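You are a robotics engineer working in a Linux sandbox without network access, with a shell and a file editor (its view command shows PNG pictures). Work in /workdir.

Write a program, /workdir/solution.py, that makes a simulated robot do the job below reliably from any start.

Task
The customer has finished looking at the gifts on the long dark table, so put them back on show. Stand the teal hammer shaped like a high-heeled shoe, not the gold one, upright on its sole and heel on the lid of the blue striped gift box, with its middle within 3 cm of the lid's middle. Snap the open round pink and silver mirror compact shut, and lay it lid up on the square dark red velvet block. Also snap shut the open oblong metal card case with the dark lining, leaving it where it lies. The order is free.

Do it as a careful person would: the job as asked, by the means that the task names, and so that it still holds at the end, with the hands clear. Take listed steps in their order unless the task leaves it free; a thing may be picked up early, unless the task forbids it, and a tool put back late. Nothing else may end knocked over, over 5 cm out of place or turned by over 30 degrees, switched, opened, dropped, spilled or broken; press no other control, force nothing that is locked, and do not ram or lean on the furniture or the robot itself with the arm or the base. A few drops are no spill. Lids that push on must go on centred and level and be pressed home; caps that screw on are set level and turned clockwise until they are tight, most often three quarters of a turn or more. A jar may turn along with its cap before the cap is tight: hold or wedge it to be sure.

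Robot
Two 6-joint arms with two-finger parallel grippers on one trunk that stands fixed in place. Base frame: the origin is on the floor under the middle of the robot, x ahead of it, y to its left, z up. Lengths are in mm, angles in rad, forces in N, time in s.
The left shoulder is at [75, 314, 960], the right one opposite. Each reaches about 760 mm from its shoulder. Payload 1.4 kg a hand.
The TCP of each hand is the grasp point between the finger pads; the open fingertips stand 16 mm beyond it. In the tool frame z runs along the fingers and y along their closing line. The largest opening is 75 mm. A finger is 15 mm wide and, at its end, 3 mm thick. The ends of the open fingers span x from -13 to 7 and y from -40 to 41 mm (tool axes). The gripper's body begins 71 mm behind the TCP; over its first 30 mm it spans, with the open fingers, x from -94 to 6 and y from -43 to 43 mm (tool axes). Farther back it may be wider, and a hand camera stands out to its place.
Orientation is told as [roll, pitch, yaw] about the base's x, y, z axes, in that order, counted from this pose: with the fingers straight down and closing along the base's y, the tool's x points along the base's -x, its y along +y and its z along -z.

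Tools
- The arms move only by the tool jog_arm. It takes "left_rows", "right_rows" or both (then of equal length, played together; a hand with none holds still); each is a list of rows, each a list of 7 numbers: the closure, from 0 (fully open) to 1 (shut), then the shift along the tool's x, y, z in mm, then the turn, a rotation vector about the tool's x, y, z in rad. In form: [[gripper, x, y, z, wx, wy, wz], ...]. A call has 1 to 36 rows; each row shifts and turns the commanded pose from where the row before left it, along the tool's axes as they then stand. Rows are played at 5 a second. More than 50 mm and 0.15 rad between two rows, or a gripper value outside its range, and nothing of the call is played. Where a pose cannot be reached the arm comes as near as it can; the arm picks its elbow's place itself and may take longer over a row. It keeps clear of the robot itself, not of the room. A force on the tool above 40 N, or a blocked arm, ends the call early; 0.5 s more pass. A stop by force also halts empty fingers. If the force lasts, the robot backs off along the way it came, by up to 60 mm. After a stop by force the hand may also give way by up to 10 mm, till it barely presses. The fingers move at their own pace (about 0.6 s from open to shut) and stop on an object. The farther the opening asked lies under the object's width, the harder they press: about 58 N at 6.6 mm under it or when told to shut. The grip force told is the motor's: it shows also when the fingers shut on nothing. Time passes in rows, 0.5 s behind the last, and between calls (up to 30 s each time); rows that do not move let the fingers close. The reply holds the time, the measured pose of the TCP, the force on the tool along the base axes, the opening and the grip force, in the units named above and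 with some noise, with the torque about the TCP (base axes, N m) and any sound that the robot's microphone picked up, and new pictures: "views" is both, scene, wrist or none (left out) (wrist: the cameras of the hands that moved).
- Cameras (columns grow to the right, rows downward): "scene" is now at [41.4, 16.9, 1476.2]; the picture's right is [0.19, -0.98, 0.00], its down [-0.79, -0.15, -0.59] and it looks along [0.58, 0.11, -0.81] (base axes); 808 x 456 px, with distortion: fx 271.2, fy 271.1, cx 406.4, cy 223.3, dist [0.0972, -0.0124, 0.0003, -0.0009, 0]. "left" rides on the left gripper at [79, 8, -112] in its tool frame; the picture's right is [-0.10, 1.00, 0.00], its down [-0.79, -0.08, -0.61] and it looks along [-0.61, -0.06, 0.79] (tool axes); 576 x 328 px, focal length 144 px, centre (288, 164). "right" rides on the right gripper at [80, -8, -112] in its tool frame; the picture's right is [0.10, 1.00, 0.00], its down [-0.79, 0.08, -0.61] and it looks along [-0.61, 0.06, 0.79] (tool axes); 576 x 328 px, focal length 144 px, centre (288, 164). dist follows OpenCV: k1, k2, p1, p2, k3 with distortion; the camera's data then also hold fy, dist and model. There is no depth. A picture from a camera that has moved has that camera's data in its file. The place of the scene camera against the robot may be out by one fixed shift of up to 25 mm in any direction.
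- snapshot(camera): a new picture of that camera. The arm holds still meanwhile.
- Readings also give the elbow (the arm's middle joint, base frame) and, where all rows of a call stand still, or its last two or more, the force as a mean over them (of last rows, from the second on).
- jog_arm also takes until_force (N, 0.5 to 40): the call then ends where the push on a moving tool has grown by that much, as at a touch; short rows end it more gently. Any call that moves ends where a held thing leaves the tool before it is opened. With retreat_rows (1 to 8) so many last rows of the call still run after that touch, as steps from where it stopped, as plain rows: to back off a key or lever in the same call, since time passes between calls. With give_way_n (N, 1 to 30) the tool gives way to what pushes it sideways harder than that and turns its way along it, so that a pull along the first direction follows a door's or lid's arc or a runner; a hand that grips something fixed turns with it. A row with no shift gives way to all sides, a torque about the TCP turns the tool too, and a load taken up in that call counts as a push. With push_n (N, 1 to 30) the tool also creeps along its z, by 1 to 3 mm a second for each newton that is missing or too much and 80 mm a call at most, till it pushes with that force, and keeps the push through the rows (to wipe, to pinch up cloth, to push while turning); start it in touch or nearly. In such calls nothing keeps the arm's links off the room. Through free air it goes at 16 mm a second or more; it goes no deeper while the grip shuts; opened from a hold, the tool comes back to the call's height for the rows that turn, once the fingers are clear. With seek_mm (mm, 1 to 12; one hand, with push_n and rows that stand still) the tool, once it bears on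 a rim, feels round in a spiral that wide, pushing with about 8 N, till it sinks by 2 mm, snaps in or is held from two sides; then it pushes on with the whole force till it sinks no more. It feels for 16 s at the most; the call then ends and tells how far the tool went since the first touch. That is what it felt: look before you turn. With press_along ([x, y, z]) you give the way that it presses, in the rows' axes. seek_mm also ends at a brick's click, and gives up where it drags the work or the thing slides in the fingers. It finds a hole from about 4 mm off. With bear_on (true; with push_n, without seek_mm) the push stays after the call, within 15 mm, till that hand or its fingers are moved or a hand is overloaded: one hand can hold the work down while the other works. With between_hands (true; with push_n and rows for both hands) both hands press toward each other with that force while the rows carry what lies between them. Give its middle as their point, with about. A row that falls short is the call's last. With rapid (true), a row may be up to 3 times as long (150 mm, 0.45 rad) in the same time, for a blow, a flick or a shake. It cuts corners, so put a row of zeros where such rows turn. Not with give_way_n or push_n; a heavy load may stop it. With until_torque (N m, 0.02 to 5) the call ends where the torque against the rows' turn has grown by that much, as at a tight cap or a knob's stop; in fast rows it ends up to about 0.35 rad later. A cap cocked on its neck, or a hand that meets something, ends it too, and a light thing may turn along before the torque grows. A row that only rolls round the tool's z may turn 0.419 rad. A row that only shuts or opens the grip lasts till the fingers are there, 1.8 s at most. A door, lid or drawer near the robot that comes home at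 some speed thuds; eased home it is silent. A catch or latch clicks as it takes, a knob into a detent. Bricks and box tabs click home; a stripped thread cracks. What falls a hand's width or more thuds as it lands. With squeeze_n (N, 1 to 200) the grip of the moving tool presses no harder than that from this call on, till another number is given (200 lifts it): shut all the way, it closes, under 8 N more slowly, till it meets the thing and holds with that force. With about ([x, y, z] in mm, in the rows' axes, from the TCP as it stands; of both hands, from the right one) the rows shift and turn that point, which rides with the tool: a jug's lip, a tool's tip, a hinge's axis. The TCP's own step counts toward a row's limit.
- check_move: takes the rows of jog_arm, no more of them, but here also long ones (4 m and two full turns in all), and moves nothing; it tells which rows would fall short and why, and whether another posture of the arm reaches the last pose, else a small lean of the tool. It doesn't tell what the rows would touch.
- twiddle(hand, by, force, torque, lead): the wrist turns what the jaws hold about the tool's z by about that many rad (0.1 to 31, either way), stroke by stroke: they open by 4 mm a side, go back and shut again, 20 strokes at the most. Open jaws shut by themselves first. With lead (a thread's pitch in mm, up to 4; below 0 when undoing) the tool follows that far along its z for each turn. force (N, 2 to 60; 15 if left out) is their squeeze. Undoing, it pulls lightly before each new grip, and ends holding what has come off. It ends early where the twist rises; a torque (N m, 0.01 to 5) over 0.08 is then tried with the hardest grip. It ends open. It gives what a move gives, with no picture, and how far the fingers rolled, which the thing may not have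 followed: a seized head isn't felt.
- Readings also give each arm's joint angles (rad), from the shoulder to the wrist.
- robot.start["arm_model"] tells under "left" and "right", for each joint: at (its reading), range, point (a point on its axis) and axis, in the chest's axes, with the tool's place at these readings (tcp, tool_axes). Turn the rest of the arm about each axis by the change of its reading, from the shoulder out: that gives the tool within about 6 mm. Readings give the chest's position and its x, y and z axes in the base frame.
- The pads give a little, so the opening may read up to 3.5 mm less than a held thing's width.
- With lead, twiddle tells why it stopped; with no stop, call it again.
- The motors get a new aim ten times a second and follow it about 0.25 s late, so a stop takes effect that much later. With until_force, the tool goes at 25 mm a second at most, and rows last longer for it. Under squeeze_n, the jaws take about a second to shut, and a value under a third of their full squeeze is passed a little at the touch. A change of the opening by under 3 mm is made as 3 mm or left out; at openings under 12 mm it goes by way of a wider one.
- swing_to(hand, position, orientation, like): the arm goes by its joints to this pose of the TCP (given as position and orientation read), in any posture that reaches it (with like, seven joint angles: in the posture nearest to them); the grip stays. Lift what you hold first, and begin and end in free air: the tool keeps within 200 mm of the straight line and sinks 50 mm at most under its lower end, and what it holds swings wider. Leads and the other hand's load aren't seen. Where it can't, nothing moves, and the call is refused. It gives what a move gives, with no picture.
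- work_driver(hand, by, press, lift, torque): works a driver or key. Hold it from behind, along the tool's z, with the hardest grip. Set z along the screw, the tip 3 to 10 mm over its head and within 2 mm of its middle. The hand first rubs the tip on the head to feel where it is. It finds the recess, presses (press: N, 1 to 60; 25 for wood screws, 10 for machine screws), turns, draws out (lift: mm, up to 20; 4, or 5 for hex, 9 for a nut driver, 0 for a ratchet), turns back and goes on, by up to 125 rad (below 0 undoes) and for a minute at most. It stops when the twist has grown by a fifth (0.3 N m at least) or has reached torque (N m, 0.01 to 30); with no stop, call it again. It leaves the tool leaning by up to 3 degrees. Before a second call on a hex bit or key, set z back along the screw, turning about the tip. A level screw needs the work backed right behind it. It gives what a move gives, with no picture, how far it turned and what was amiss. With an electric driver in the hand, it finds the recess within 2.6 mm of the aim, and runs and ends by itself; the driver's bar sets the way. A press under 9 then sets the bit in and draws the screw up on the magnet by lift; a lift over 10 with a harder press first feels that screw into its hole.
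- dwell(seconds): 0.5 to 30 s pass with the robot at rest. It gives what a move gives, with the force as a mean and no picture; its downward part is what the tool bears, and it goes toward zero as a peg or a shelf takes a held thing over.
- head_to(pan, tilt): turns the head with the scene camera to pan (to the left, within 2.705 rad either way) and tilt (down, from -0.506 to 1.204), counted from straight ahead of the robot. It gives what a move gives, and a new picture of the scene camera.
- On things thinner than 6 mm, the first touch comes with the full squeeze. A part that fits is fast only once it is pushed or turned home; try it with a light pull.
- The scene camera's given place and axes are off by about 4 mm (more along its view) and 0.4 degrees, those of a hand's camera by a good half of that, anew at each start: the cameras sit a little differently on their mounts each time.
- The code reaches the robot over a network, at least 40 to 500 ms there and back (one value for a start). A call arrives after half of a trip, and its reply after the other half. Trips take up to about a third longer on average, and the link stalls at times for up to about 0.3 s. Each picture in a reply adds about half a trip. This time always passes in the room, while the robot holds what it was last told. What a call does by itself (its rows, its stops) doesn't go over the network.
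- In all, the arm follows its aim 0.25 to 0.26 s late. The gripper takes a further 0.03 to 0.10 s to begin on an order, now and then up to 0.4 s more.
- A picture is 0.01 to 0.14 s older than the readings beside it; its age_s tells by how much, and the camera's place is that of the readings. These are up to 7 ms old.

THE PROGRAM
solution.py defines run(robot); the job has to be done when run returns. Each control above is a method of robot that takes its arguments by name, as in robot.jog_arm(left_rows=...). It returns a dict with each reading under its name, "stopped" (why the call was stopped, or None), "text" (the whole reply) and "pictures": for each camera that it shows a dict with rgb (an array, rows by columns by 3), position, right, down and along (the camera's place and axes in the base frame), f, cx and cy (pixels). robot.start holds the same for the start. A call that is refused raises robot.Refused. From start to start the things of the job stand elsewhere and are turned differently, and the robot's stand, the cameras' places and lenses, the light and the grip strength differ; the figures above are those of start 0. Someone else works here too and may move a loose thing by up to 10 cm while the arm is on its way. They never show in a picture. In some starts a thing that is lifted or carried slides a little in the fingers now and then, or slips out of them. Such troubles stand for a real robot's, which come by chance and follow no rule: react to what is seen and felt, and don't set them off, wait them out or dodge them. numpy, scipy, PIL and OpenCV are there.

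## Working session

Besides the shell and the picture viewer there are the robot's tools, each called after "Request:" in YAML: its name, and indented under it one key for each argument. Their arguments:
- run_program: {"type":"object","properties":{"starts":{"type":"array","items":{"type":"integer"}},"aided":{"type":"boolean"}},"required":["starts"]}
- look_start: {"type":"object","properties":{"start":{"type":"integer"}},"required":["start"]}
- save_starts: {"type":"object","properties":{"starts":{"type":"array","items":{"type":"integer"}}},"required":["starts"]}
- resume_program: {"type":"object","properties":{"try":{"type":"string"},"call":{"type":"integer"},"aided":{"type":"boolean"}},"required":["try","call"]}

Start 0 reads:
time: 0.0
left_position: [227.3, 497.8, 1028.7]
left_orientation: [0.01, 0.003, 0.002]
left_force: [-0.7, -0.3, 0.7]
left_moment: [0.02, 0.02, 0.01]
left_width: 74.9
left_finger_force: 0.0
left_joint angles: [-0.747, 0.077, 0.0, 1.552, 1.508, 1.581, -0.745]
left_elbow: [89.9, 327.1, 1223.2]
right_position: [268.6, -52.9, 996.2]
right_orientation: [0.002, -0.007, 0.002]
right_force: [-0.1, 0.3, -0.4]
right_moment: [0.0, -0.03, 0.01]
right_width: 74.9
right_finger_force: 0.2
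right_joint angles: [0.777, 0.312, 0.0, 1.396, 1.426, 1.576, 0.775]
right_elbow: [131.9, -228.9, 1211.1]
chest position: [0.1, -0.1, 959.9]
chest axes: [[1.0, -0.0002, 0.0], [0.0002, 1.0, 0.0], [0.0, 0.0, 1.0]]
head pan, tilt: [0.192, 0.937]
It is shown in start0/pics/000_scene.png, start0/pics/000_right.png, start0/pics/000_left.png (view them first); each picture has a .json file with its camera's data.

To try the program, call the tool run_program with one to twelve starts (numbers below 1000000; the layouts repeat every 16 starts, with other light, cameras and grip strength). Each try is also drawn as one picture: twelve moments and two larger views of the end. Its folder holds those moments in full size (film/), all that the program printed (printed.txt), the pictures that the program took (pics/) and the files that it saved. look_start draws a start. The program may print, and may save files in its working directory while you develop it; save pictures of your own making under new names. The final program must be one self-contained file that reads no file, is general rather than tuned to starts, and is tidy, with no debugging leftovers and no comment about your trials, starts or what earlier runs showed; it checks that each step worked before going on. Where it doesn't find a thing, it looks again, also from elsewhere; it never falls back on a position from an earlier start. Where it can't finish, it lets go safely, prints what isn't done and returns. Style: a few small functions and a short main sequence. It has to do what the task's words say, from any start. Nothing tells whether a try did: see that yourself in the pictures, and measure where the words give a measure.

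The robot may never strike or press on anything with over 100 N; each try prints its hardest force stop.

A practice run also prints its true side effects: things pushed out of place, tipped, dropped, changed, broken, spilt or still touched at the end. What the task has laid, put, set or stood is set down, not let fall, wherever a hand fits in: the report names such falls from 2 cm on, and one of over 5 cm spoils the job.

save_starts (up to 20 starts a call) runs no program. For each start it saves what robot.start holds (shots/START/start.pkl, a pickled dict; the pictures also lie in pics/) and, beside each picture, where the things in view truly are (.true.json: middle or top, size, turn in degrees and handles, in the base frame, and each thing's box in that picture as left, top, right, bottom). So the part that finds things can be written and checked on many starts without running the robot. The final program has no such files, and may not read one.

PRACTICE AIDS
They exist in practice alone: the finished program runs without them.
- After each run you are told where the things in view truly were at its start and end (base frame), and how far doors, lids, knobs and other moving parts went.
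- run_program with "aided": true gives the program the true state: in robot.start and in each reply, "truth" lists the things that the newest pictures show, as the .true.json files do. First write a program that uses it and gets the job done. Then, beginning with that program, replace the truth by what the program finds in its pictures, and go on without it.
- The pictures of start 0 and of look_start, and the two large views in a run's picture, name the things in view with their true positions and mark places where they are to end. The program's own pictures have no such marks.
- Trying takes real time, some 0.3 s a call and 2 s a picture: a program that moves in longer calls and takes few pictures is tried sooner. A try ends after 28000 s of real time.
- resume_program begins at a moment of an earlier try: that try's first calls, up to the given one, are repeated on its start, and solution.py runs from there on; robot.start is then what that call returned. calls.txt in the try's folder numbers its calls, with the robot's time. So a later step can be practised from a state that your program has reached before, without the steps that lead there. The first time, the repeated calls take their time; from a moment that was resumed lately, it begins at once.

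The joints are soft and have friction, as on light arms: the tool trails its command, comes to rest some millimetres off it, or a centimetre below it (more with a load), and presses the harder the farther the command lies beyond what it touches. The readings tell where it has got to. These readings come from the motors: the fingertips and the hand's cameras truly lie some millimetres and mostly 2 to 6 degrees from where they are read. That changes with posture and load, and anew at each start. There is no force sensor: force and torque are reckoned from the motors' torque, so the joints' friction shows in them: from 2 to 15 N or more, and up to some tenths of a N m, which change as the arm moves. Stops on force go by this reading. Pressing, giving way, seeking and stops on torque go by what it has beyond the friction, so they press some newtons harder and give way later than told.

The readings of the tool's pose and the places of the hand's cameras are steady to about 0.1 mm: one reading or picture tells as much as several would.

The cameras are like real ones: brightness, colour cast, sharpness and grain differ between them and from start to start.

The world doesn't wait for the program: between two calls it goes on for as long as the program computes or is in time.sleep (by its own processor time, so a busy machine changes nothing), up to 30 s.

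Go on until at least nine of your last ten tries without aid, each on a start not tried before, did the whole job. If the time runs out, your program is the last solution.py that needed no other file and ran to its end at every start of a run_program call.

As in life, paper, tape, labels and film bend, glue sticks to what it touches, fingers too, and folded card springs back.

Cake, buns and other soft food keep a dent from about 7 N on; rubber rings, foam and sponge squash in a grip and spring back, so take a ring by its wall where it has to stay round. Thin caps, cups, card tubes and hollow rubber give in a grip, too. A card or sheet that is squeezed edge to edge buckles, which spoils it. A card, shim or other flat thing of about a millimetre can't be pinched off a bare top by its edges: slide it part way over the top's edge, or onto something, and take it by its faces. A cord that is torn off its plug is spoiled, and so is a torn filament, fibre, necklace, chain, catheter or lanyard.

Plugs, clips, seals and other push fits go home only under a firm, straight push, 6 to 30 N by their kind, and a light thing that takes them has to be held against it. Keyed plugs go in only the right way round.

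```bash
cd /workdir; ls -laR . | head -50; cat start0/pics/*.json; nproc; free -g; python3 -V; pip list 2>/dev/null
```

```text
.:
total 16
drwxr-xr-x  4 agent agent 4096 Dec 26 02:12 .
drwxr-xr-x 22 root  root  4096 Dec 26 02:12 ..
drwxr-xr-x  2 agent agent 4096 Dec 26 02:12 pics
drwxr-xr-x  3 agent agent 4096 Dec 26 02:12 start0

./pics:
total 8
drwxr-xr-x 2 agent agent 4096 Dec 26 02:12 .
drwxr-xr-x 4 agent agent 4096 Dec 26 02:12 ..

./start0:
total 12
drwxr-xr-x 3 agent agent 4096 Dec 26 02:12 .
drwxr-xr-x 4 agent agent 4096 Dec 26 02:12 ..
drwxr-xr-x 2 agent agent 4096 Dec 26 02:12 pics

./start0/pics:
total 1040
drwxr-xr-x 2 agent agent   4096 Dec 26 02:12 .
drwxr-xr-x 3 agent agent   4096 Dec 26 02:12 ..
-rw-r--r-- 1 agent agent    195 Jan  1  1970 000_left.json
-rw-r--r-- 1 agent agent 254122 Jan  1  1970 000_left.png
-rw-r--r-- 1 agent agent    195 Jan  1  1970 000_right.json
-rw-r--r-- 1 agent agent 278979 Jan  1  1970 000_right.png
-rw-r--r-- 1 agent agent    271 Jan  1  1970 000_scene.json
-rw-r--r-- 1 agent agent 502323 Jan  1  1970 000_scene.png
{"position": [148.6, 503.6, 1141.3], "right": [0.0956, 0.9954, 0.009], "down": [0.7897, -0.0814, 0.6081], "along": [0.6061, -0.051, -0.7938], "f": 144.2, "cx": 288.0, "cy": 164.0, "age_s": 0.043}{"position": [188.2, -60.3, 1106.9], "right": [-0.1002, 0.995, -0.0003], "down": [0.7824, 0.079, 0.6178], "along": [0.6147, 0.0617, -0.7863], "f": 144.2, "cx": 288.0, "cy": 164.0, "age_s": 0.016}{"position": [41.4, 16.9, 1476.2], "right": [0.19, -0.9818, 0.0], "down": [-0.7908, -0.1531, -0.5926], "along": [0.5818, 0.1126, -0.8055], "f": 271.2, "cx": 406.4, "cy": 223.3, "fy": 271.1, "dist": [0.0972, -0.0124, 0.0003, -0.0009, 0], "model": "radial", "age_s": 0.044}2
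               total        used        free      shared  buff/cache   available
Mem:               3           0           3           0           0           3
Swap:              0           0           0
Python 3.13.15
```

View /workdir/start0/pics/000_scene.png

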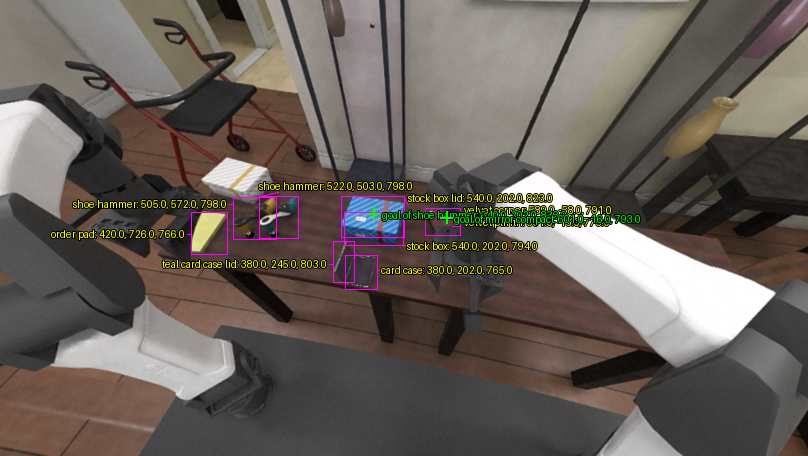

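View /workdir/start0/pics/000_right.png

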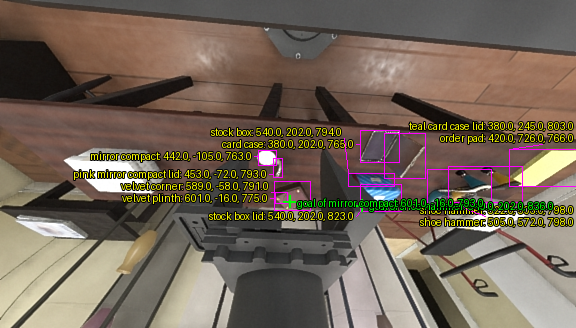

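View /workdir/start0/pics/000_left.png

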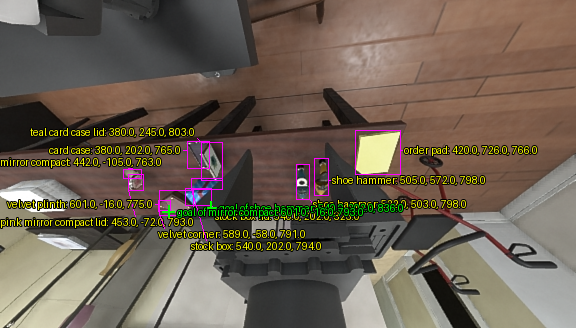

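Request:
save_starts:
  starts: [0,1,2,3,4,5,6,7,8,9,10,11,12,13,14,15]

```text
shots/0: start.pkl, pics/000_scene.true.json, pics/000_right.true.json, pics/000_left.true.json
shots/1: start.pkl, pics/000_scene.true.json, pics/000_right.true.json, pics/000_left.true.json
shots/2: start.pkl, pics/000_scene.true.json, pics/000_right.true.json, pics/000_left.true.json
shots/3: start.pkl, pics/000_scene.true.json, pics/000_right.true.json, pics/000_left.true.json
shots/4: start.pkl, pics/000_scene.true.json, pics/000_right.true.json, pics/000_left.true.json
shots/5: start.pkl, pics/000_scene.true.json, pics/000_right.true.json, pics/000_left.true.json
shots/6: start.pkl, pics/000_scene.true.json, pics/000_right.true.json, pics/000_left.true.json
shots/7: start.pkl, pics/000_scene.true.json, pics/000_right.true.json, pics/000_left.true.json
shots/8: start.pkl, pics/000_scene.true.json, pics/000_right.true.json, pics/000_left.true.json
shots/9: start.pkl, pics/000_scene.true.json, pics/000_right.true.json, pics/000_left.true.json
shots/10: start.pkl, pics/000_scene.true.json, pics/000_right.true.json, pics/000_left.true.json
shots/11: start.pkl, pics/000_scene.true.json, pics/000_right.true.json, pics/000_left.true.json
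shots/12: start.pkl, pics/000_scene.true.json, pics/000_right.true.json, pics/000_left.true.json
shots/13: start.pkl, pics/000_scene.true.json, pics/000_right.true.json, pics/000_left.true.json
shots/14: start.pkl, pics/000_scene.true.json, pics/000_right.true.json, pics/000_left.true.json
shots/15: start.pkl, pics/000_scene.true.json, pics/000_right.true.json, pics/000_left.true.json
```

```bash
cd /workdir; ls -la shots/0 shots/0/pics; cat shots/0/pics/000_scene.true.json; echo; cat shots/0/pics/000_right.true.json; echo; python3 -c "
import pickle,pprint
s=pickle.load(open('shots/0/start.pkl','rb'))
for k,v in s.items():
    if k=='pictures':
        for c,p in v.items():
            print(c,{a:(b if a!='rgb' else b.shape) for a,b in p.items()})
    else: print(k,repr(v))
"; python3 -c "
import numpy,scipy,cv2,PIL;print(numpy.__version__,scipy.__version__,cv2.__version__,PIL.__version__)"
```

```text
shots/0:
total 2204
drwxr-xr-x  3 agent agent    4096 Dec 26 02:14 .
drwxr-xr-x 18 agent agent    4096 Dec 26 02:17 ..
drwxr-xr-x  2 agent agent    4096 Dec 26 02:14 pics
-rw-r--r--  1 agent agent 2243711 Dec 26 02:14 start.pkl

shots/0/pics:
total 1036
drwxr-xr-x 2 agent agent   4096 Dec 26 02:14 .
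drwxr-xr-x 3 agent agent   4096 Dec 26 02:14 ..
-rw-r--r-- 1 agent agent    195 Jan  1  1970 000_left.json
-rw-r--r-- 1 agent agent 245372 Jan  1  1970 000_left.png
-rw-r--r-- 1 agent agent   2102 Jan  1  1970 000_left.true.json
-rw-r--r-- 1 agent agent    195 Jan  1  1970 000_right.json
-rw-r--r-- 1 agent agent 269977 Jan  1  1970 000_right.png
-rw-r--r-- 1 agent agent   2102 Jan  1  1970 000_right.true.json
-rw-r--r-- 1 agent agent    271 Jan  1  1970 000_scene.json
-rw-r--r-- 1 agent agent 511212 Jan  1  1970 000_scene.png
-rw-r--r-- 1 agent agent   2044 Jan  1  1970 000_scene.true.json
{"time_s": 0.0, "things": [{"name": "shoe hammer", "centre": [522.0, 503.0, 798.0], "size": [168.0, 47.0, 76.0], "yaw": 0.0, "tilt": 0, "foot_top_z": [760.0, 836.0], "box": [259, 196, 298, 238]}, {"name": "stock box lid", "centre": [540.0, 202.0, 823.0], "size": [168.0, 118.0, 20.0], "yaw": -90.0, "tilt": 0, "foot_top_z": [813.0, 833.0], "box": [341, 196, 404, 237]}, {"name": "pink mirror compact lid", "centre": [453.0, -72.0, 793.0], "handles": [[455.0, -67.0, 822.0]], "moves": "turns", "axis": [-0.95, 0.32, 0.0], "pivot": [451.0, -80.0, 767.0], "now": 100.1, "shut_open": [0.0, 115.0]}, {"name": "mirror compact", "centre": [442.0, -105.0, 763.0], "size": [54.0, 54.0, 6.0], "yaw": -19.0, "tilt": 0, "foot_top_z": [760.0, 766.0]}, {"name": "velvet plinth", "centre": [601.0, -16.0, 775.0], "size": [100.0, 100.0, 30.0], "yaw": -152.0, "tilt": 0, "foot_top_z": [760.0, 790.0], "box": [425, 208, 460, 235]}, {"name": "teal card case lid", "centre": [380.0, 245.0, 803.0], "handles": [[380.0, 250.0, 838.0]], "moves": "turns", "axis": [-1.0, 0.0, 0.0], "pivot": [380.0, 236.0, 770.0], "now": 100.0, "shut_open": [0.0, 115.0], "box": [333, 241, 354, 282]}, {"name": "shoe hammer", "centre": [505.0, 572.0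, 798.0], "size": [168.0, 47.0, 76.0], "yaw": 0.0, "tilt": 0, "foot_top_z": [760.0, 836.0], "box": [233, 197, 276, 239]}, {"name": "card case", "centre": [380.0, 202.0, 765.0], "size": [68.0, 94.0, 10.0], "yaw": -90.0, "tilt": 0, "foot_top_z": [760.0, 770.0], "box": [345, 255, 377, 289]}, {"name": "velvet corner", "centre": [589.0, -58.0, 791.0], "moves": "turns", "axis": [-0.96, 0.28, 0.0], "pivot": [592.0, -47.0, 790.0], "now": 14.0, "shut_open": [0.0, 26.0], "box": [453, 215, 460, 226]}, {"name": "order pad", "centre": [420.0, 726.0, 766.0], "size": [100.0, 140.0, 12.0], "yaw": -86.0, "tilt": 0, "foot_top_z": [760.0, 772.0], "box": [191, 212, 227, 254]}, {"name": "stock box", "centre": [540.0, 202.0, 794.0], "size": [160.0, 110.0, 69.0], "yaw": -90.0, "tilt": 0, "foot_top_z": [760.0, 829.0], "box": [344, 212, 403, 245]}]}
{"time_s": 0.0, "things": [{"name": "shoe hammer", "centre": [522.0, 503.0, 798.0], "size": [168.0, 47.0, 76.0], "yaw": 0.0, "tilt": 0, "foot_top_z": [760.0, 836.0], "box": [427, 169, 491, 204]}, {"name": "stock box lid", "centre": [540.0, 202.0, 823.0], "size": [168.0, 118.0, 20.0], "yaw": -90.0, "tilt": 0, "foot_top_z": [813.0, 833.0], "box": [360, 184, 401, 211]}, {"name": "pink mirror compact lid", "centre": [453.0, -72.0, 793.0], "handles": [[455.0, -67.0, 822.0]], "moves": "turns", "axis": [-0.95, 0.32, 0.0], "pivot": [451.0, -80.0, 767.0], "now": 100.1, "shut_open": [0.0, 115.0], "box": [273, 158, 282, 177]}, {"name": "mirror compact", "centre": [442.0, -105.0, 763.0], "size": [54.0, 54.0, 6.0], "yaw": -19.0, "tilt": 0, "foot_top_z": [760.0, 766.0], "box": [258, 150, 276, 165]}, {"name": "velvet plinth", "centre": [601.0, -16.0, 775.0], "size": [100.0, 100.0, 30.0], "yaw": -152.0, "tilt": 0, "foot_top_z": [760.0, 790.0], "box": [274, 181, 310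, 210]}, {"name": "teal card case lid", "centre": [380.0, 245.0, 803.0], "handles": [[380.0, 250.0, 838.0]], "moves": "turns", "axis": [-1.0, 0.0, 0.0], "pivot": [380.0, 236.0, 770.0], "now": 100.0, "shut_open": [0.0, 115.0], "box": [384, 133, 425, 178]}, {"name": "shoe hammer", "centre": [505.0, 572.0, 798.0], "size": [168.0, 47.0, 76.0], "yaw": 0.0, "tilt": 0, "foot_top_z": [760.0, 836.0], "box": [448, 166, 522, 202]}, {"name": "card case", "centre": [380.0, 202.0, 765.0], "size": [68.0, 94.0, 10.0], "yaw": -90.0, "tilt": 0, "foot_top_z": [760.0, 770.0], "box": [360, 130, 399, 162]}, {"name": "velvet corner", "centre": [589.0, -58.0, 791.0], "moves": "turns", "axis": [-0.96, 0.28, 0.0], "pivot": [592.0, -47.0, 790.0], "now": 14.0, "shut_open": [0.0, 26.0], "box": [275, 192, 287, 203]}, {"name": "order pad", "centre": [420.0, 726.0, 766.0], "size": [100.0, 140.0, 12.0], "yaw": -86.0, "tilt": 0, "foot_top_z": [760.0, 772.0], "box": [509, 149, 576, 186]}, {"name": "stock box", "centre": [540.0, 202.0, 794.0], "size": [160.0, 110.0, 69.0], "yaw": -90.0, "tilt": 0, "foot_top_z": [760.0, 829.0], "box": [348, 173, 394, 186]}]}
stopped None
text 'time: 0.0\nleft_position: [227.3, 497.8, 1028.7]\nleft_orientation: [0.01, 0.003, 0.002]\nleft_force: [-0.7, -0.3, 0.7]\nleft_moment: [0.02, 0.02, 0.01]\nleft_width: 74.9\nleft_finger_force: 0.0\nleft_joint angles: [-0.747, 0.077, 0.0, 1.552, 1.508, 1.581, -0.745]\nleft_elbow: [89.9, 327.1, 1223.2]\nright_position: [268.6, -52.9, 996.2]\nright_orientation: [0.002, -0.007, 0.002]\nright_force: [-0.1, 0.3, -0.4]\nright_moment: [0.0, -0.03, 0.01]\nright_width: 74.9\nright_finger_force: 0.2\nright_joint angles: [0.777, 0.312, 0.0, 1.396, 1.426, 1.576, 0.775]\nright_elbow: [131.9, -228.9, 1211.1]\nchest position: [0.1, -0.1, 959.9]\nchest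 axes: [[1.0, -0.0002, 0.0], [0.0002, 1.0, 0.0], [0.0, 0.0, 1.0]]\nhead pan, tilt: [0.192, 0.937]'
time 0.0
left_position [227.3, 497.8, 1028.7]
left_orientation [0.01, 0.003, 0.002]
left_force [-0.7, -0.3, 0.7]
left_moment [0.02, 0.02, 0.01]
left_width 74.9
left_finger_force 0.0
left_joint angles [-0.747, 0.077, 0.0, 1.552, 1.508, 1.581, -0.745]
left_elbow [89.9, 327.1, 1223.2]
right_position [268.6, -52.9, 996.2]
right_orientation [0.002, -0.007, 0.002]
right_force [-0.1, 0.3, -0.4]
right_moment [0.0, -0.03, 0.01]
right_width 74.9
right_finger_force 0.2
right_joint angles [0.777, 0.312, 0.0, 1.396, 1.426, 1.576, 0.775]
right_elbow [131.9, -228.9, 1211.1]
chest position [0.1, -0.1, 959.9]
chest axes [[1.0, -0.0002, 0.0], [0.0002, 1.0, 0.0], [0.0, 0.0, 1.0]]
head pan, tilt [0.192, 0.937]
scene {'position': array([  41.4,   16.9, 1476.2]), 'right': array([ 0.19  , -0.9818,  0.    ]), 'down': array([-0.7908, -0.1531, -0.5926]), 'along': array([ 0.5818,  0.1126, -0.8055]), 'f': 271.2, 'cx': 406.4, 'cy': 223.3, 'fy': 271.1, 'dist': array([ 0.0972, -0.0124,  0.0003, -0.0009,  0.    ]), 'model': 'radial', 'age_s': 0.044, 'rgb': (456, 808, 3)}
right {'position': array([ 188.2,  -60.3, 1106.9]), 'right': array([-1.002e-01,  9.950e-01, -3.000e-04]), 'down': array([0.7824, 0.079 , 0.6178]), 'along': array([ 0.6147,  0.0617, -0.7863]), 'f': 144.2, 'cx': 288.0, 'cy': 164.0, 'age_s': 0.016, 'rgb': (328, 576, 3)}
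left {'position': array([ 148.6,  503.6, 1141.3]), 'right': array([0.0956, 0.9954, 0.009 ]), 'down': array([ 0.7897, -0.0814,  0.6081]), 'along': array([ 0.6061, -0.051 , -0.7938]), 'f': 144.2, 'cx': 288.0, 'cy': 164.0, 'age_s': 0.043, 'rgb': (328, 576, 3)}
arm_model {'left': {'at': [-0.7463, 0.07679, 0.0, 1.5523, 1.50849, 1.58074, -0.74526], 'range': [[-2.58309, 3.01942], [-1.53589, 2.05949], [0.0, 0.0], [0.03491, 3.05433], [-1.53589, 1.53589], [0.03491, 3.10669], [-2.05949, 2.05949]], 'point': [[60.0, 300.0, -40.9], [74.7, 313.6, 0.0], [74.7, 313.6, 0.0], [89.6, 327.3, 263.2], [271.7, 495.7, 308.9], [300.9, 522.8, 235.0], [271.8, 496.3, 199.6]], 'axis': [[0.0, 0.0, -1.0], [-0.6789, 0.7342, 0.0], [0.0, 0.0, 0.0], [-0.6789, 0.7342, 0.0], [-0.6789, 0.7342, 0.0], [0.7342, 0.6789, 0.0041], [0.0038, -0.0101, 0.9999]], 'slides': [False, False, False, False, False, False, False], 'tcp': [227.3, 497.6, 68.7], 'tool_axes': [[-1.0, -0.0011, 0.0037], [-0.0011, 0.9999, 0.0101], [-0.0038, 0.0101, -0.9999]]}, 'right': {'at': [0.77702, 0.31224, 0.0, 1.39696, 1.42628, 1.57568, 0.77493], 'range': [[-2.58309, 3.01942], [-1.53589, 2.05949], [0.0, 0.0], [0.03491, 3.05433], [-1.53589, 1.53589], [0.03491, 3.10669], [-2.05949, 2.05949]], 'point': [[60.0, -300.0, -40.9], [74.2, -286.0, 0.0], [74.2, -286.0, 0.0], [132.1, -229.1, 251.2], [311.0, -53.2, 276.9], [339.5, -25.2, 203.1], [311.6, -52.8, 167.6]], 'axis': [[0.0, 0.0, 1.0], [-0.7012, 0.713, 0.0], [0.0, 0.0, 0.0], [-0.7012, 0.713, 0.0], [-0.7012, 0.713, 0.0], [-0.713, -0.7012, -0.0062], [0.0078, 0.0009, -1.0]], 'slides': [False, False, False, False, False, False, False], 'tcp': [268.6, -52.8, 36.3], 'tool_axes': [[-1.0, -0.0021, -0.0078], [-0.0021, 1.0, 0.0009], [0.0078, 0.0009, -1.0]]}}
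2.3.5 1.16.1 4.12.0 12.3.0
```

```bash
cd /workdir; cat > truth.py <<'E'
import json,pickle,sys
def truth(s):
    T={}
    for c in ('scene','left','right'):
        for t in json.load(open(f'shots/{s}/pics/000_{c}.true.json'))['things']:
            T[(t['name'],tuple(t['centre']))]=t
    return list(T.values())
if __name__=='__main__':
  for s in sys.argv[1:]:
    st=pickle.load(open(f'shots/{s}/start.pkl','rb'))
    print('==',s,st['left_position'],st['right_position'],st['head pan, tilt'],st['chest position'],st['pictures']['scene']['f'],st['pictures']['left']['f'])
    for t in sorted(truth(s),key=lambda t:t['name']):
        print('   ',t['name'],t['centre'],{k:v for k,v in t.items() if k not in('name','centre','box','moves','shut_open','tilt')}, t.get('tilt') or '')
E
python3 truth.py 0 1 2 3 4 5 6 7 8 9 10 11 12 13 14 15
```

```text
== 0 [227.3, 497.8, 1028.7] [268.6, -52.9, 996.2] [0.192, 0.937] [0.1, -0.1, 959.9] 271.2 144.2
    card case [380.0, 202.0, 765.0] {'size': [68.0, 94.0, 10.0], 'yaw': -90.0, 'foot_top_z': [760.0, 770.0]} 
    mirror compact [442.0, -105.0, 763.0] {'size': [54.0, 54.0, 6.0], 'yaw': -19.0, 'foot_top_z': [760.0, 766.0]} 
    order pad [420.0, 726.0, 766.0] {'size': [100.0, 140.0, 12.0], 'yaw': -86.0, 'foot_top_z': [760.0, 772.0]} 
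    pink mirror compact lid [453.0, -72.0, 793.0] {'handles': [[455.0, -67.0, 822.0]], 'axis': [-0.95, 0.32, 0.0], 'pivot': [451.0, -80.0, 767.0], 'now': 100.1} 
    shoe hammer [522.0, 503.0, 798.0] {'size': [168.0, 47.0, 76.0], 'yaw': 0.0, 'foot_top_z': [760.0, 836.0]} 
    shoe hammer [505.0, 572.0, 798.0] {'size': [168.0, 47.0, 76.0], 'yaw': 0.0, 'foot_top_z': [760.0, 836.0]} 
    stock box [540.0, 202.0, 794.0] {'size': [160.0, 110.0, 69.0], 'yaw': -90.0, 'foot_top_z': [760.0, 829.0]} 
    stock box lid [540.0, 202.0, 823.0] {'size': [168.0, 118.0, 20.0], 'yaw': -90.0, 'foot_top_z': [813.0, 833.0]} 
    teal card case lid [380.0, 245.0, 803.0] {'handles': [[380.0, 250.0, 838.0]], 'axis': [-1.0, 0.0, 0.0], 'pivot': [380.0, 236.0, 770.0], 'now': 100.0} 
    velvet corner [589.0, -58.0, 791.0] {'axis': [-0.96, 0.28, 0.0], 'pivot': [592.0, -47.0, 790.0], 'now': 14.0} 
    velvet plinth [601.0, -16.0, 775.0] {'size': [100.0, 100.0, 30.0], 'yaw': -152.0, 'foot_top_z': [760.0, 790.0]} 
== 1 [281.0, 177.1, 995.6] [264.7, -70.1, 995.8] [0.225, 0.946] [0.1, 0.0, 960.0] 338.5 144.2
    card case [380.0, 183.0, 765.0] {'size': [68.0, 94.0, 10.0], 'yaw': -90.0, 'foot_top_z': [760.0, 770.0]} 
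    mirror compact [429.0, -52.0, 763.0] {'size': [54.0, 54.0, 6.0], 'yaw': -14.0, 'foot_top_z': [760.0, 766.0]} 
    pink mirror compact lid [438.0, -18.0, 793.0] {'handles': [[439.0, -14.0, 822.0]], 'axis': [-0.97, 0.25, 0.0], 'pivot': [436.0, -26.0, 767.0], 'now': 100.1} 
    shoe hammer [414.0, 474.0, 798.0] {'size': [168.0, 47.0, 76.0], 'yaw': 0.0, 'foot_top_z': [760.0, 836.0]} 
    stock box [540.0, 183.0, 794.0] {'size': [160.0, 110.0, 69.0], 'yaw': -90.0, 'foot_top_z': [760.0, 829.0]} 
    stock box lid [540.0, 183.0, 823.0] {'size': [168.0, 118.0, 20.0], 'yaw': -90.0, 'foot_top_z': [813.0, 833.0]} 
    teal card case lid [380.0, 226.0, 803.0] {'handles': [[380.0, 231.0, 838.0]], 'axis': [-1.0, 0.0, 0.0], 'pivot': [380.0, 217.0, 770.0], 'now': 100.0} 
    velvet corner [523.0, -154.0, 791.0] {'axis': [-0.91, 0.42, 0.0], 'pivot': [527.0, -144.0, 790.0], 'now': 14.0} 
    velvet plinth [541.0, -115.0, 775.0] {'size': [100.0, 100.0, 30.0], 'yaw': -160.0, 'foot_top_z': [760.0, 790.0]} 
== 2 [284.3, 431.7, 993.5] [291.3, -160.0, 994.7] [0.202, 0.873] [-0.0, 0.0, 960.2] 301.8 144.2
    card case [452.0, 80.0, 765.0] {'size': [68.0, 94.0, 10.0], 'yaw': -90.0, 'foot_top_z': [760.0, 770.0]} 
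    mirror compact [426.0, -276.0, 763.0] {'size': [54.0, 54.0, 6.0], 'yaw': 120.0, 'foot_top_z': [760.0, 766.0]} 
    order pad [420.0, 726.0, 766.0] {'size': [100.0, 140.0, 12.0], 'yaw': -86.0, 'foot_top_z': [760.0, 772.0]} 
    pink mirror compact lid [396.0, -294.0, 793.0] {'handles': [[392.0, -296.0, 822.0]], 'axis': [0.5, -0.87, 0.0], 'pivot': [403.0, -290.0, 767.0], 'now': 100.1} 
    shoe hammer [572.0, 263.0, 798.0] {'size': [168.0, 47.0, 76.0], 'yaw': 0.0, 'foot_top_z': [760.0, 836.0]} 
    shoe hammer [577.0, 450.0, 798.0] {'size': [168.0, 47.0, 76.0], 'yaw': 0.0, 'foot_top_z': [760.0, 836.0]} 
    stock box lid [612.0, 80.0, 823.0] {'size': [168.0, 118.0, 20.0], 'yaw': -90.0, 'foot_top_z': [813.0, 833.0]} 
    teal card case lid [452.0, 123.0, 803.0] {'handles': [[452.0, 128.0, 838.0]], 'axis': [-1.0, 0.0, 0.0], 'pivot': [452.0, 114.0, 770.0], 'now': 100.0} 
    velvet corner [552.0, -200.0, 791.0] {'axis': [-0.33, 0.95, 0.0], 'pivot': [562.0, -197.0, 790.0], 'now': 14.0} 
    velvet plinth [593.0, -186.0, 775.0] {'size': [100.0, 100.0, 30.0], 'yaw': 154.0, 'foot_top_z': [760.0, 790.0]} 
== 3 [305.0, 382.6, 995.1] [258.8, -295.6, 995.1] [-0.494, 0.799] [-0.2, 0.0, 960.0] 267.4 144.2
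    card case [480.0, -66.0, 765.0] {'size': [68.0, 94.0, 10.0], 'yaw': -90.0, 'foot_top_z': [760.0, 770.0]} 
    mirror compact [513.0, -378.0, 763.0] {'size': [54.0, 54.0, 6.0], 'yaw': -107.0, 'foot_top_z': [760.0, 766.0]} 
    pink mirror compact lid [546.0, -388.0, 793.0] {'handles': [[551.0, -390.0, 822.0]], 'axis': [0.3, 0.95, 0.0], 'pivot': [539.0, -386.0, 767.0], 'now': 100.1} 
    shoe hammer [686.0, 121.0, 798.0] {'size': [168.0, 47.0, 76.0], 'yaw': 0.0, 'foot_top_z': [760.0, 836.0]} 
    shoe hammer [605.0, 304.0, 798.0] {'size': [168.0, 47.0, 76.0], 'yaw': 0.0, 'foot_top_z': [760.0, 836.0]} 
    stock box lid [640.0, -66.0, 823.0] {'size': [168.0, 118.0, 20.0], 'yaw': -90.0, 'foot_top_z': [813.0, 833.0]} 
    stock box lid [600.0, -526.0, 815.0] {'size': [158.0, 118.0, 20.0], 'yaw': -89.0, 'foot_top_z': [805.0, 825.0]} 
    teal card case lid [480.0, -23.0, 803.0] {'handles': [[480.0, -18.0, 838.0]], 'axis': [-1.0, 0.0, 0.0], 'pivot': [480.0, -32.0, 770.0], 'now': 100.0} 
    velvet plinth [714.0, -361.0, 775.0] {'size': [100.0, 100.0, 30.0], 'yaw': 146.0, 'foot_top_z': [760.0, 790.0]} 
== 4 [261.1, 462.4, 1027.8] [311.9, -118.2, 996.4] [0.436, 0.883] [0.0, -0.1, 960.0] 308.7 144.2
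    card case [500.0, 80.0, 765.0] {'size': [68.0, 94.0, 10.0], 'yaw': -90.0, 'foot_top_z': [760.0, 770.0]} 
    mirror compact [421.0, -109.0, 763.0] {'size': [54.0, 54.0, 6.0], 'yaw': -163.0, 'foot_top_z': [760.0, 766.0]} 
    order pad [470.0, 726.0, 766.0] {'size': [100.0, 140.0, 12.0], 'yaw': -86.0, 'foot_top_z': [760.0, 772.0]} 
    pink mirror compact lid [431.0, -142.0, 793.0] {'handles': [[433.0, -147.0, 822.0]], 'axis': [0.95, 0.3, 0.0], 'pivot': [429.0, -135.0, 767.0], 'now': 100.1} 
    shoe hammer [688.0, 261.0, 798.0] {'size': [168.0, 47.0, 76.0], 'yaw': 0.0, 'foot_top_z': [760.0, 836.0]} 
    shoe hammer [625.0, 450.0, 798.0] {'size': [168.0, 47.0, 76.0], 'yaw': 0.0, 'foot_top_z': [760.0, 836.0]} 
    stock box lid [660.0, 80.0, 823.0] {'size': [168.0, 118.0, 20.0], 'yaw': -90.0, 'foot_top_z': [813.0, 833.0]} 
    teal card case lid [500.0, 123.0, 803.0] {'handles': [[500.0, 128.0, 838.0]], 'axis': [-1.0, 0.0, 0.0], 'pivot': [500.0, 114.0, 770.0], 'now': 100.0} 
    velvet corner [629.0, -81.0, 791.0] {'axis': [0.98, 0.22, 0.0], 'pivot': [632.0, -91.0, 790.0], 'now': 14.0} 
    velvet plinth [639.0, -123.0, 775.0] {'size': [100.0, 100.0, 30.0], 'yaw': 58.0, 'foot_top_z': [760.0, 790.0]} 
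== 5 [258.7, 468.4, 995.3] [312.0, -115.1, 995.3] [-0.155, 1.026] [-0.0, 0.0, 960.0] 286.6 144.2
    card case [480.0, 162.0, 765.0] {'size': [68.0, 94.0, 10.0], 'yaw': -90.0, 'foot_top_z': [760.0, 770.0]} 
    mirror compact [485.0, -201.0, 763.0] {'size': [54.0, 54.0, 6.0], 'yaw': -9.0, 'foot_top_z': [760.0, 766.0]} 
    order pad [520.0, 726.0, 766.0] {'size': [100.0, 140.0, 12.0], 'yaw': -86.0, 'foot_top_z': [760.0, 772.0]} 
    pink mirror compact lid [490.0, -166.0, 793.0] {'handles': [[491.0, -162.0, 822.0]], 'axis': [-0.99, 0.15, 0.0], 'pivot': [489.0, -174.0, 767.0], 'now': 100.1} 
    shoe hammer [586.0, 410.0, 798.0] {'size': [168.0, 47.0, 76.0], 'yaw': 0.0, 'foot_top_z': [760.0, 836.0]} 
    shoe hammer [605.0, 532.0, 798.0] {'size': [168.0, 47.0, 76.0], 'yaw': 0.0, 'foot_top_z': [760.0, 836.0]} 
    stock box lid [640.0, 162.0, 823.0] {'size': [168.0, 118.0, 20.0], 'yaw': -90.0, 'foot_top_z': [813.0, 833.0]} 
    teal card case lid [480.0, 205.0, 803.0] {'handles': [[480.0, 210.0, 838.0]], 'axis': [-1.0, 0.0, 0.0], 'pivot': [480.0, 196.0, 770.0], 'now': 100.0} 
    velvet corner [637.0, -103.0, 791.0] {'axis': [0.64, 0.77, 0.0], 'pivot': [645.0, -110.0, 790.0], 'now': 14.0} 
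    velvet plinth [670.0, -131.0, 775.0] {'size': [100.0, 100.0, 30.0], 'yaw': 95.0, 'foot_top_z': [760.0, 790.0]} 
== 6 [266.7, 459.5, 994.2] [249.0, -108.6, 1017.2] [0.213, 0.878] [-0.1, -0.1, 960.0] 311.7 144.2
    card case [467.0, 80.0, 765.0] {'size': [68.0, 94.0, 10.0], 'yaw': -90.0, 'foot_top_z': [760.0, 770.0]} 
    mirror compact [527.0, -101.0, 763.0] {'size': [54.0, 54.0, 6.0], 'yaw': -46.0, 'foot_top_z': [760.0, 766.0]} 
    order pad [470.0, 726.0, 766.0] {'size': [100.0, 140.0, 12.0], 'yaw': -86.0, 'foot_top_z': [760.0, 772.0]} 
    pink mirror compact lid [552.0, -77.0, 793.0] {'handles': [[555.0, -73.0, 822.0]], 'axis': [-0.7, 0.72, 0.0], 'pivot': [546.0, -82.0, 767.0], 'now': 100.1} 
    shoe hammer [457.0, 230.0, 798.0] {'size': [168.0, 47.0, 76.0], 'yaw': 0.0, 'foot_top_z': [760.0, 836.0]} 
    shoe hammer [592.0, 450.0, 798.0] {'size': [168.0, 47.0, 76.0], 'yaw': 0.0, 'foot_top_z': [760.0, 836.0]} 
    stock box lid [627.0, 80.0, 823.0] {'size': [168.0, 118.0, 20.0], 'yaw': -90.0, 'foot_top_z': [813.0, 833.0]} 
    teal card case lid [467.0, 123.0, 803.0] {'handles': [[467.0, 128.0, 838.0]], 'axis': [-1.0, 0.0, 0.0], 'pivot': [467.0, 114.0, 770.0], 'now': 100.0} 
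    velvet plinth [648.0, -266.0, 775.0] {'size': [100.0, 100.0, 30.0], 'yaw': -18.0, 'foot_top_z': [760.0, 790.0]} 
== 7 [221.6, 506.3, 994.7] [265.3, -65.8, 996.0] [0.01, 0.862] [-0.2, -0.1, 959.9] 309.3 144.2
    card case [430.0, 202.0, 765.0] {'size': [68.0, 94.0, 10.0], 'yaw': -90.0, 'foot_top_z': [760.0, 770.0]} 
    mirror compact [434.0, -4.0, 763.0] {'size': [54.0, 54.0, 6.0], 'yaw': -119.0, 'foot_top_z': [760.0, 766.0]} 
    order pad [470.0, 776.0, 766.0] {'size': [100.0, 140.0, 12.0], 'yaw': -86.0, 'foot_top_z': [760.0, 772.0]} 
    pink mirror compact lid [465.0, -21.0, 793.0] {'handles': [[469.0, -23.0, 822.0]], 'axis': [0.49, 0.87, 0.0], 'pivot': [458.0, -17.0, 767.0], 'now': 100.1} 
    shoe hammer [594.0, 478.0, 798.0] {'size': [168.0, 47.0, 76.0], 'yaw': 0.0, 'foot_top_z': [760.0, 836.0]} 
    shoe hammer [555.0, 572.0, 798.0] {'size': [168.0, 47.0, 76.0], 'yaw': 0.0, 'foot_top_z': [760.0, 836.0]} 
    stock box lid [590.0, 202.0, 823.0] {'size': [168.0, 118.0, 20.0], 'yaw': -90.0, 'foot_top_z': [813.0, 833.0]} 
    teal card case lid [430.0, 245.0, 803.0] {'handles': [[430.0, 250.0, 838.0]], 'axis': [-1.0, 0.0, 0.0], 'pivot': [430.0, 236.0, 770.0], 'now': 100.0} 
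    velvet plinth [684.0, -126.0, 775.0] {'size': [100.0, 100.0, 30.0], 'yaw': -169.0, 'foot_top_z': [760.0, 790.0]} 
== 8 [284.8, 171.9, 995.3] [264.5, -70.7, 995.7] [0.134, 0.857] [-0.1, 0.1, 959.9] 369.1 144.2
    card case [380.0, 220.0, 765.0] {'size': [68.0, 94.0, 10.0], 'yaw': -90.0, 'foot_top_z': [760.0, 770.0]} 
    mirror compact [436.0, -137.0, 763.0] {'size': [54.0, 54.0, 6.0], 'yaw': -168.0, 'foot_top_z': [760.0, 766.0]} 
    pink mirror compact lid [443.0, -171.0, 793.0] {'handles': [[444.0, -176.0, 822.0]], 'axis': [0.98, 0.21, 0.0], 'pivot': [442.0, -164.0, 767.0], 'now': 100.1} 
    shoe hammer [435.0, 381.0, 798.0] {'size': [168.0, 47.0, 76.0], 'yaw': 0.0, 'foot_top_z': [760.0, 836.0]} 
    stock box [540.0, 220.0, 794.0] {'size': [160.0, 110.0, 69.0], 'yaw': -90.0, 'foot_top_z': [760.0, 829.0]} 
    stock box lid [540.0, 220.0, 823.0] {'size': [168.0, 118.0, 20.0], 'yaw': -90.0, 'foot_top_z': [813.0, 833.0]} 
    teal card case lid [380.0, 263.0, 803.0] {'handles': [[380.0, 268.0, 838.0]], 'axis': [-1.0, 0.0, 0.0], 'pivot': [380.0, 254.0, 770.0], 'now': 100.0} 
    velvet corner [450.0, 14.0, 791.0] {'axis': [-0.32, -0.95, 0.0], 'pivot': [440.0, 18.0, 790.0], 'now': 14.0} 
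    velvet plinth [409.0, 28.0, 775.0] {'size': [100.0, 100.0, 30.0], 'yaw': -63.0, 'foot_top_z': [760.0, 790.0]} 
== 9 [272.3, 448.7, 1024.6] [308.1, -137.0, 998.8] [0.145, 0.939] [-0.2, -0.1, 960.1] 353.5 144.2
    card case [430.0, 47.0, 765.0] {'size': [68.0, 94.0, 10.0], 'yaw': -90.0, 'foot_top_z': [760.0, 770.0]} 
    mirror compact [419.0, -134.0, 763.0] {'size': [54.0, 54.0, 6.0], 'yaw': -24.0, 'foot_top_z': [760.0, 766.0]} 
    pink mirror compact lid [433.0, -102.0, 793.0] {'handles': [[435.0, -98.0, 822.0]], 'axis': [-0.91, 0.41, 0.0], 'pivot': [430.0, -109.0, 767.0], 'now': 100.1} 
    shoe hammer [497.0, 245.0, 798.0] {'size': [168.0, 47.0, 76.0], 'yaw': 0.0, 'foot_top_z': [760.0, 836.0]} 
    shoe hammer [555.0, 417.0, 798.0] {'size': [168.0, 47.0, 76.0], 'yaw': 0.0, 'foot_top_z': [760.0, 836.0]} 
    stock box [590.0, 47.0, 794.0] {'size': [160.0, 110.0, 69.0], 'yaw': -90.0, 'foot_top_z': [760.0, 829.0]} 
    stock box lid [590.0, 47.0, 823.0] {'size': [168.0, 118.0, 20.0], 'yaw': -90.0, 'foot_top_z': [813.0, 833.0]} 
    teal card case lid [430.0, 90.0, 803.0] {'handles': [[430.0, 95.0, 838.0]], 'axis': [-1.0, 0.0, 0.0], 'pivot': [430.0, 81.0, 770.0], 'now': 100.0} 
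    velvet corner [565.0, -136.0, 791.0] {'axis': [1.0, 0.1, 0.0], 'pivot': [566.0, -147.0, 790.0], 'now': 14.0} 
    velvet plinth [569.0, -179.0, 775.0] {'size': [100.0, 100.0, 30.0], 'yaw': 51.0, 'foot_top_z': [760.0, 790.0]} 
== 10 [274.3, 443.2, 991.5] [298.3, -147.0, 995.9] [-0.333, 0.871] [-0.1, 0.1, 960.0] 287.2 144.2
    card case [430.0, 17.0, 765.0] {'size': [68.0, 94.0, 10.0], 'yaw': -90.0, 'foot_top_z': [760.0, 770.0]} 
    mirror compact [495.0, -114.0, 763.0] {'size': [54.0, 54.0, 6.0], 'yaw': 68.0, 'foot_top_z': [760.0, 766.0]} 
    pink mirror compact lid [462.0, -101.0, 793.0] {'handles': [[458.0, -99.0, 822.0]], 'axis': [-0.37, -0.93, 0.0], 'pivot': [470.0, -104.0, 767.0], 'now': 100.1} 
    shoe hammer [568.0, 239.0, 798.0] {'size': [168.0, 47.0, 76.0], 'yaw': 0.0, 'foot_top_z': [760.0, 836.0]} 
    shoe hammer [555.0, 387.0, 798.0] {'size': [168.0, 47.0, 76.0], 'yaw': 0.0, 'foot_top_z': [760.0, 836.0]} 
    stock box [590.0, 17.0, 794.0] {'size': [160.0, 110.0, 69.0], 'yaw': -90.0, 'foot_top_z': [760.0, 829.0]} 
    stock box lid [590.0, 17.0, 823.0] {'size': [168.0, 118.0, 20.0], 'yaw': -90.0, 'foot_top_z': [813.0, 833.0]} 
    stock box lid [550.0, -476.0, 815.0] {'size': [158.0, 118.0, 20.0], 'yaw': -89.0, 'foot_top_z': [805.0, 825.0]} 
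    teal card case lid [430.0, 60.0, 803.0] {'handles': [[430.0, 65.0, 838.0]], 'axis': [-1.0, 0.0, 0.0], 'pivot': [430.0, 51.0, 770.0], 'now': 100.0} 
    velvet corner [572.0, -249.0, 791.0] {'axis': [0.91, 0.42, 0.0], 'pivot': [576.0, -259.0, 790.0], 'now': 14.0} 
    velvet plinth [590.0, -288.0, 775.0] {'size': [100.0, 100.0, 30.0], 'yaw': 70.0, 'foot_top_z': [760.0, 790.0]} 
== 11 [265.7, 454.5, 993.0] [297.5, -148.6, 995.7] [-0.124, 1.066] [0.0, 0.2, 959.9] 335.4 144.2
    card case [518.0, 80.0, 765.0] {'size': [68.0, 94.0, 10.0], 'yaw': -90.0, 'foot_top_z': [760.0, 770.0]} 
    mirror compact [603.0, -146.0, 763.0] {'size': [54.0, 54.0, 6.0], 'yaw': -155.0, 'foot_top_z': [760.0, 766.0]} 
    order pad [470.0, 726.0, 766.0] {'size': [100.0, 140.0, 12.0], 'yaw': -86.0, 'foot_top_z': [760.0, 772.0]} 
    pink mirror compact lid [618.0, -178.0, 793.0] {'handles': [[620.0, -182.0, 822.0]], 'axis': [0.91, 0.42, 0.0], 'pivot': [614.0, -171.0, 767.0], 'now': 100.1} 
    shoe hammer [541.0, 379.0, 798.0] {'size': [168.0, 47.0, 76.0], 'yaw': 0.0, 'foot_top_z': [760.0, 836.0]} 
    shoe hammer [643.0, 450.0, 798.0] {'size': [168.0, 47.0, 76.0], 'yaw': 0.0, 'foot_top_z': [760.0, 836.0]} 
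    stock box lid [678.0, 80.0, 823.0] {'size': [168.0, 118.0, 20.0], 'yaw': -90.0, 'foot_top_z': [813.0, 833.0]} 
    teal card case lid [518.0, 123.0, 803.0] {'handles': [[518.0, 128.0, 838.0]], 'axis': [-1.0, 0.0, 0.0], 'pivot': [518.0, 114.0, 770.0], 'now': 100.0} 
    velvet corner [682.0, -247.0, 791.0] {'axis': [0.99, 0.12, 0.0], 'pivot': [683.0, -258.0, 790.0], 'now': 14.0} 
    velvet plinth [687.0, -290.0, 775.0] {'size': [100.0, 100.0, 30.0], 'yaw': 52.0, 'foot_top_z': [760.0, 790.0]} 
== 12 [278.0, 439.8, 992.6] [288.6, -166.7, 995.5] [0.211, 1.018] [-0.0, 0.0, 960.1] 292.0 144.2
    card case [430.0, 89.0, 765.0] {'size': [68.0, 94.0, 10.0], 'yaw': -90.0, 'foot_top_z': [760.0, 770.0]} 
    mirror compact [415.0, -247.0, 763.0] {'size': [54.0, 54.0, 6.0], 'yaw': 99.0, 'foot_top_z': [760.0, 766.0]} 
    pink mirror compact lid [380.0, -253.0, 793.0] {'handles': [[376.0, -253.0, 822.0]], 'axis': [0.16, -0.99, 0.0], 'pivot': [388.0, -251.0, 767.0], 'now': 100.1} 
    shoe hammer [522.0, 268.0, 798.0] {'size': [168.0, 47.0, 76.0], 'yaw': 0.0, 'foot_top_z': [760.0, 836.0]} 
    shoe hammer [555.0, 459.0, 798.0] {'size': [168.0, 47.0, 76.0], 'yaw': 0.0, 'foot_top_z': [760.0, 836.0]} 
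    stock box [590.0, 89.0, 794.0] {'size': [160.0, 110.0, 69.0], 'yaw': -90.0, 'foot_top_z': [760.0, 829.0]} 
    stock box lid [590.0, 89.0, 823.0] {'size': [168.0, 118.0, 20.0], 'yaw': -90.0, 'foot_top_z': [813.0, 833.0]} 
    stock box lid [550.0, -476.0, 815.0] {'size': [158.0, 118.0, 20.0], 'yaw': -89.0, 'foot_top_z': [805.0, 825.0]} 
    teal card case lid [430.0, 132.0, 803.0] {'handles': [[430.0, 137.0, 838.0]], 'axis': [-1.0, 0.0, 0.0], 'pivot': [430.0, 123.0, 770.0], 'now': 100.0} 
    velvet corner [486.0, -80.0, 791.0] {'axis': [0.82, -0.57, 0.0], 'pivot': [479.0, -89.0, 790.0], 'now': 14.0} 
    velvet plinth [461.0, -116.0, 775.0] {'size': [100.0, 100.0, 30.0], 'yaw': 11.0, 'foot_top_z': [760.0, 790.0]} 
== 13 [255.9, 472.8, 994.2] [258.1, -88.0, 995.9] [0.195, 0.845] [-0.0, 0.0, 959.9] 325.9 144.2
    card case [563.0, 80.0, 765.0] {'size': [68.0, 94.0, 10.0], 'yaw': -90.0, 'foot_top_z': [760.0, 770.0]} 
    mirror compact [594.0, -30.0, 763.0] {'size': [54.0, 54.0, 6.0], 'yaw': -85.0, 'foot_top_z': [760.0, 766.0]} 
    order pad [520.0, 726.0, 766.0] {'size': [100.0, 140.0, 12.0], 'yaw': -86.0, 'foot_top_z': [760.0, 772.0]} 
    pink mirror compact lid [629.0, -27.0, 793.0] {'handles': [[634.0, -27.0, 822.0]], 'axis': [-0.08, 1.0, 0.0], 'pivot': [621.0, -28.0, 767.0], 'now': 100.1} 
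    shoe hammer [573.0, 205.0, 798.0] {'size': [168.0, 47.0, 76.0], 'yaw': 0.0, 'foot_top_z': [760.0, 836.0]} 
    shoe hammer [688.0, 450.0, 798.0] {'size': [168.0, 47.0, 76.0], 'yaw': 0.0, 'foot_top_z': [760.0, 836.0]} 
    stock box lid [723.0, 80.0, 823.0] {'size': [168.0, 118.0, 20.0], 'yaw': -90.0, 'foot_top_z': [813.0, 833.0]} 
    teal card case lid [563.0, 123.0, 803.0] {'handles': [[563.0, 128.0, 838.0]], 'axis': [-1.0, 0.0, 0.0], 'pivot': [563.0, 114.0, 770.0], 'now': 100.0} 
    velvet plinth [698.0, -154.0, 775.0] {'size': [100.0, 100.0, 30.0], 'yaw': 101.0, 'foot_top_z': [760.0, 790.0]} 
== 14 [247.4, 482.5, 993.8] [307.4, -133.3, 995.6] [0.173, 0.922] [-0.1, 0.1, 959.9] 320.1 144.2
    card case [430.0, 91.0, 765.0] {'size': [68.0, 94.0, 10.0], 'yaw': -90.0, 'foot_top_z': [760.0, 770.0]} 
    mirror compact [463.0, -11.0, 763.0] {'size': [54.0, 54.0, 6.0], 'yaw': -177.0, 'foot_top_z': [760.0, 766.0]} 
    order pad [470.0, 776.0, 766.0] {'size': [100.0, 140.0, 12.0], 'yaw': -86.0, 'foot_top_z': [760.0, 772.0]} 
    pink mirror compact lid [465.0, -46.0, 793.0] {'handles': [[465.0, -51.0, 822.0]], 'axis': [1.0, 0.05, 0.0], 'pivot': [464.0, -38.0, 767.0], 'now': 100.1} 
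    shoe hammer [618.0, 253.0, 798.0] {'size': [168.0, 47.0, 76.0], 'yaw': 0.0, 'foot_top_z': [760.0, 836.0]} 
    shoe hammer [555.0, 461.0, 798.0] {'size': [168.0, 47.0, 76.0], 'yaw': 0.0, 'foot_top_z': [760.0, 836.0]} 
    stock box [590.0, 91.0, 794.0] {'size': [160.0, 110.0, 69.0], 'yaw': -90.0, 'foot_top_z': [760.0, 829.0]} 
    stock box lid [590.0, 91.0, 823.0] {'size': [168.0, 118.0, 20.0], 'yaw': -90.0, 'foot_top_z': [813.0, 833.0]} 
    teal card case lid [430.0, 134.0, 803.0] {'handles': [[430.0, 139.0, 838.0]], 'axis': [-1.0, 0.0, 0.0], 'pivot': [430.0, 125.0, 770.0], 'now': 100.0} 
    velvet corner [563.0, -150.0, 791.0] {'axis': [-0.85, 0.53, 0.0], 'pivot': [569.0, -141.0, 790.0], 'now': 14.0} 
    velvet plinth [586.0, -113.0, 775.0] {'size': [100.0, 100.0, 30.0], 'yaw': -167.0, 'foot_top_z': [760.0, 790.0]} 
== 15 [205.6, 514.6, 993.9] [271.8, -7.3, 996.3] [0.672, 0.864] [0.0, 0.1, 959.8] 348.8 144.2
    card case [380.0, 201.0, 765.0] {'size': [68.0, 94.0, 10.0], 'yaw': -90.0, 'foot_top_z': [760.0, 770.0]} 
    mirror compact [465.0, 10.0, 763.0] {'size': [54.0, 54.0, 6.0], 'yaw': 44.0, 'foot_top_z': [760.0, 766.0]} 
    order pad [420.0, 776.0, 766.0] {'size': [100.0, 140.0, 12.0], 'yaw': -86.0, 'foot_top_z': [760.0, 772.0]} 
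    pink mirror compact lid [441.0, 35.0, 793.0] {'handles': [[438.0, 39.0, 822.0]], 'axis': [-0.72, -0.69, 0.0], 'pivot': [446.0, 29.0, 767.0], 'now': 100.1} 
    shoe hammer [454.0, 485.0, 798.0] {'size': [168.0, 47.0, 76.0], 'yaw': 0.0, 'foot_top_z': [760.0, 836.0]} 
    shoe hammer [505.0, 571.0, 798.0] {'size': [168.0, 47.0, 76.0], 'yaw': 0.0, 'foot_top_z': [760.0, 836.0]} 
    stock box [540.0, 201.0, 794.0] {'size': [160.0, 110.0, 69.0], 'yaw': -90.0, 'foot_top_z': [760.0, 829.0]} 
    stock box lid [540.0, 201.0, 823.0] {'size': [168.0, 118.0, 20.0], 'yaw': -90.0, 'foot_top_z': [813.0, 833.0]} 
    teal card case lid [380.0, 244.0, 803.0] {'handles': [[380.0, 249.0, 838.0]], 'axis': [-1.0, 0.0, 0.0], 'pivot': [380.0, 235.0, 770.0], 'now': 100.0} 
    velvet corner [631.0, 79.0, 791.0] {'axis': [1.0, -0.09, 0.0], 'pivot': [630.0, 68.0, 790.0], 'now': 14.0} 
    velvet plinth [627.0, 36.0, 775.0] {'size': [100.0, 100.0, 30.0], 'yaw': 40.0, 'foot_top_z': [760.0, 790.0]} 
```

```bash
cd /workdir; mkdir -p v; python3 -c "
import cv2,numpy as np
for k in range(2):
    ims=[cv2.imread(f'shots/{s}/pics/000_scene.png') for s in range(8*k,8*k+8)]
    im=np.vstack([np.hstack(ims[i:i+2]) for i in range(0,8,2)])
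    cv2.imwrite(f'v/scenes{k}.png',im)
"
```

```text
(no output)
```

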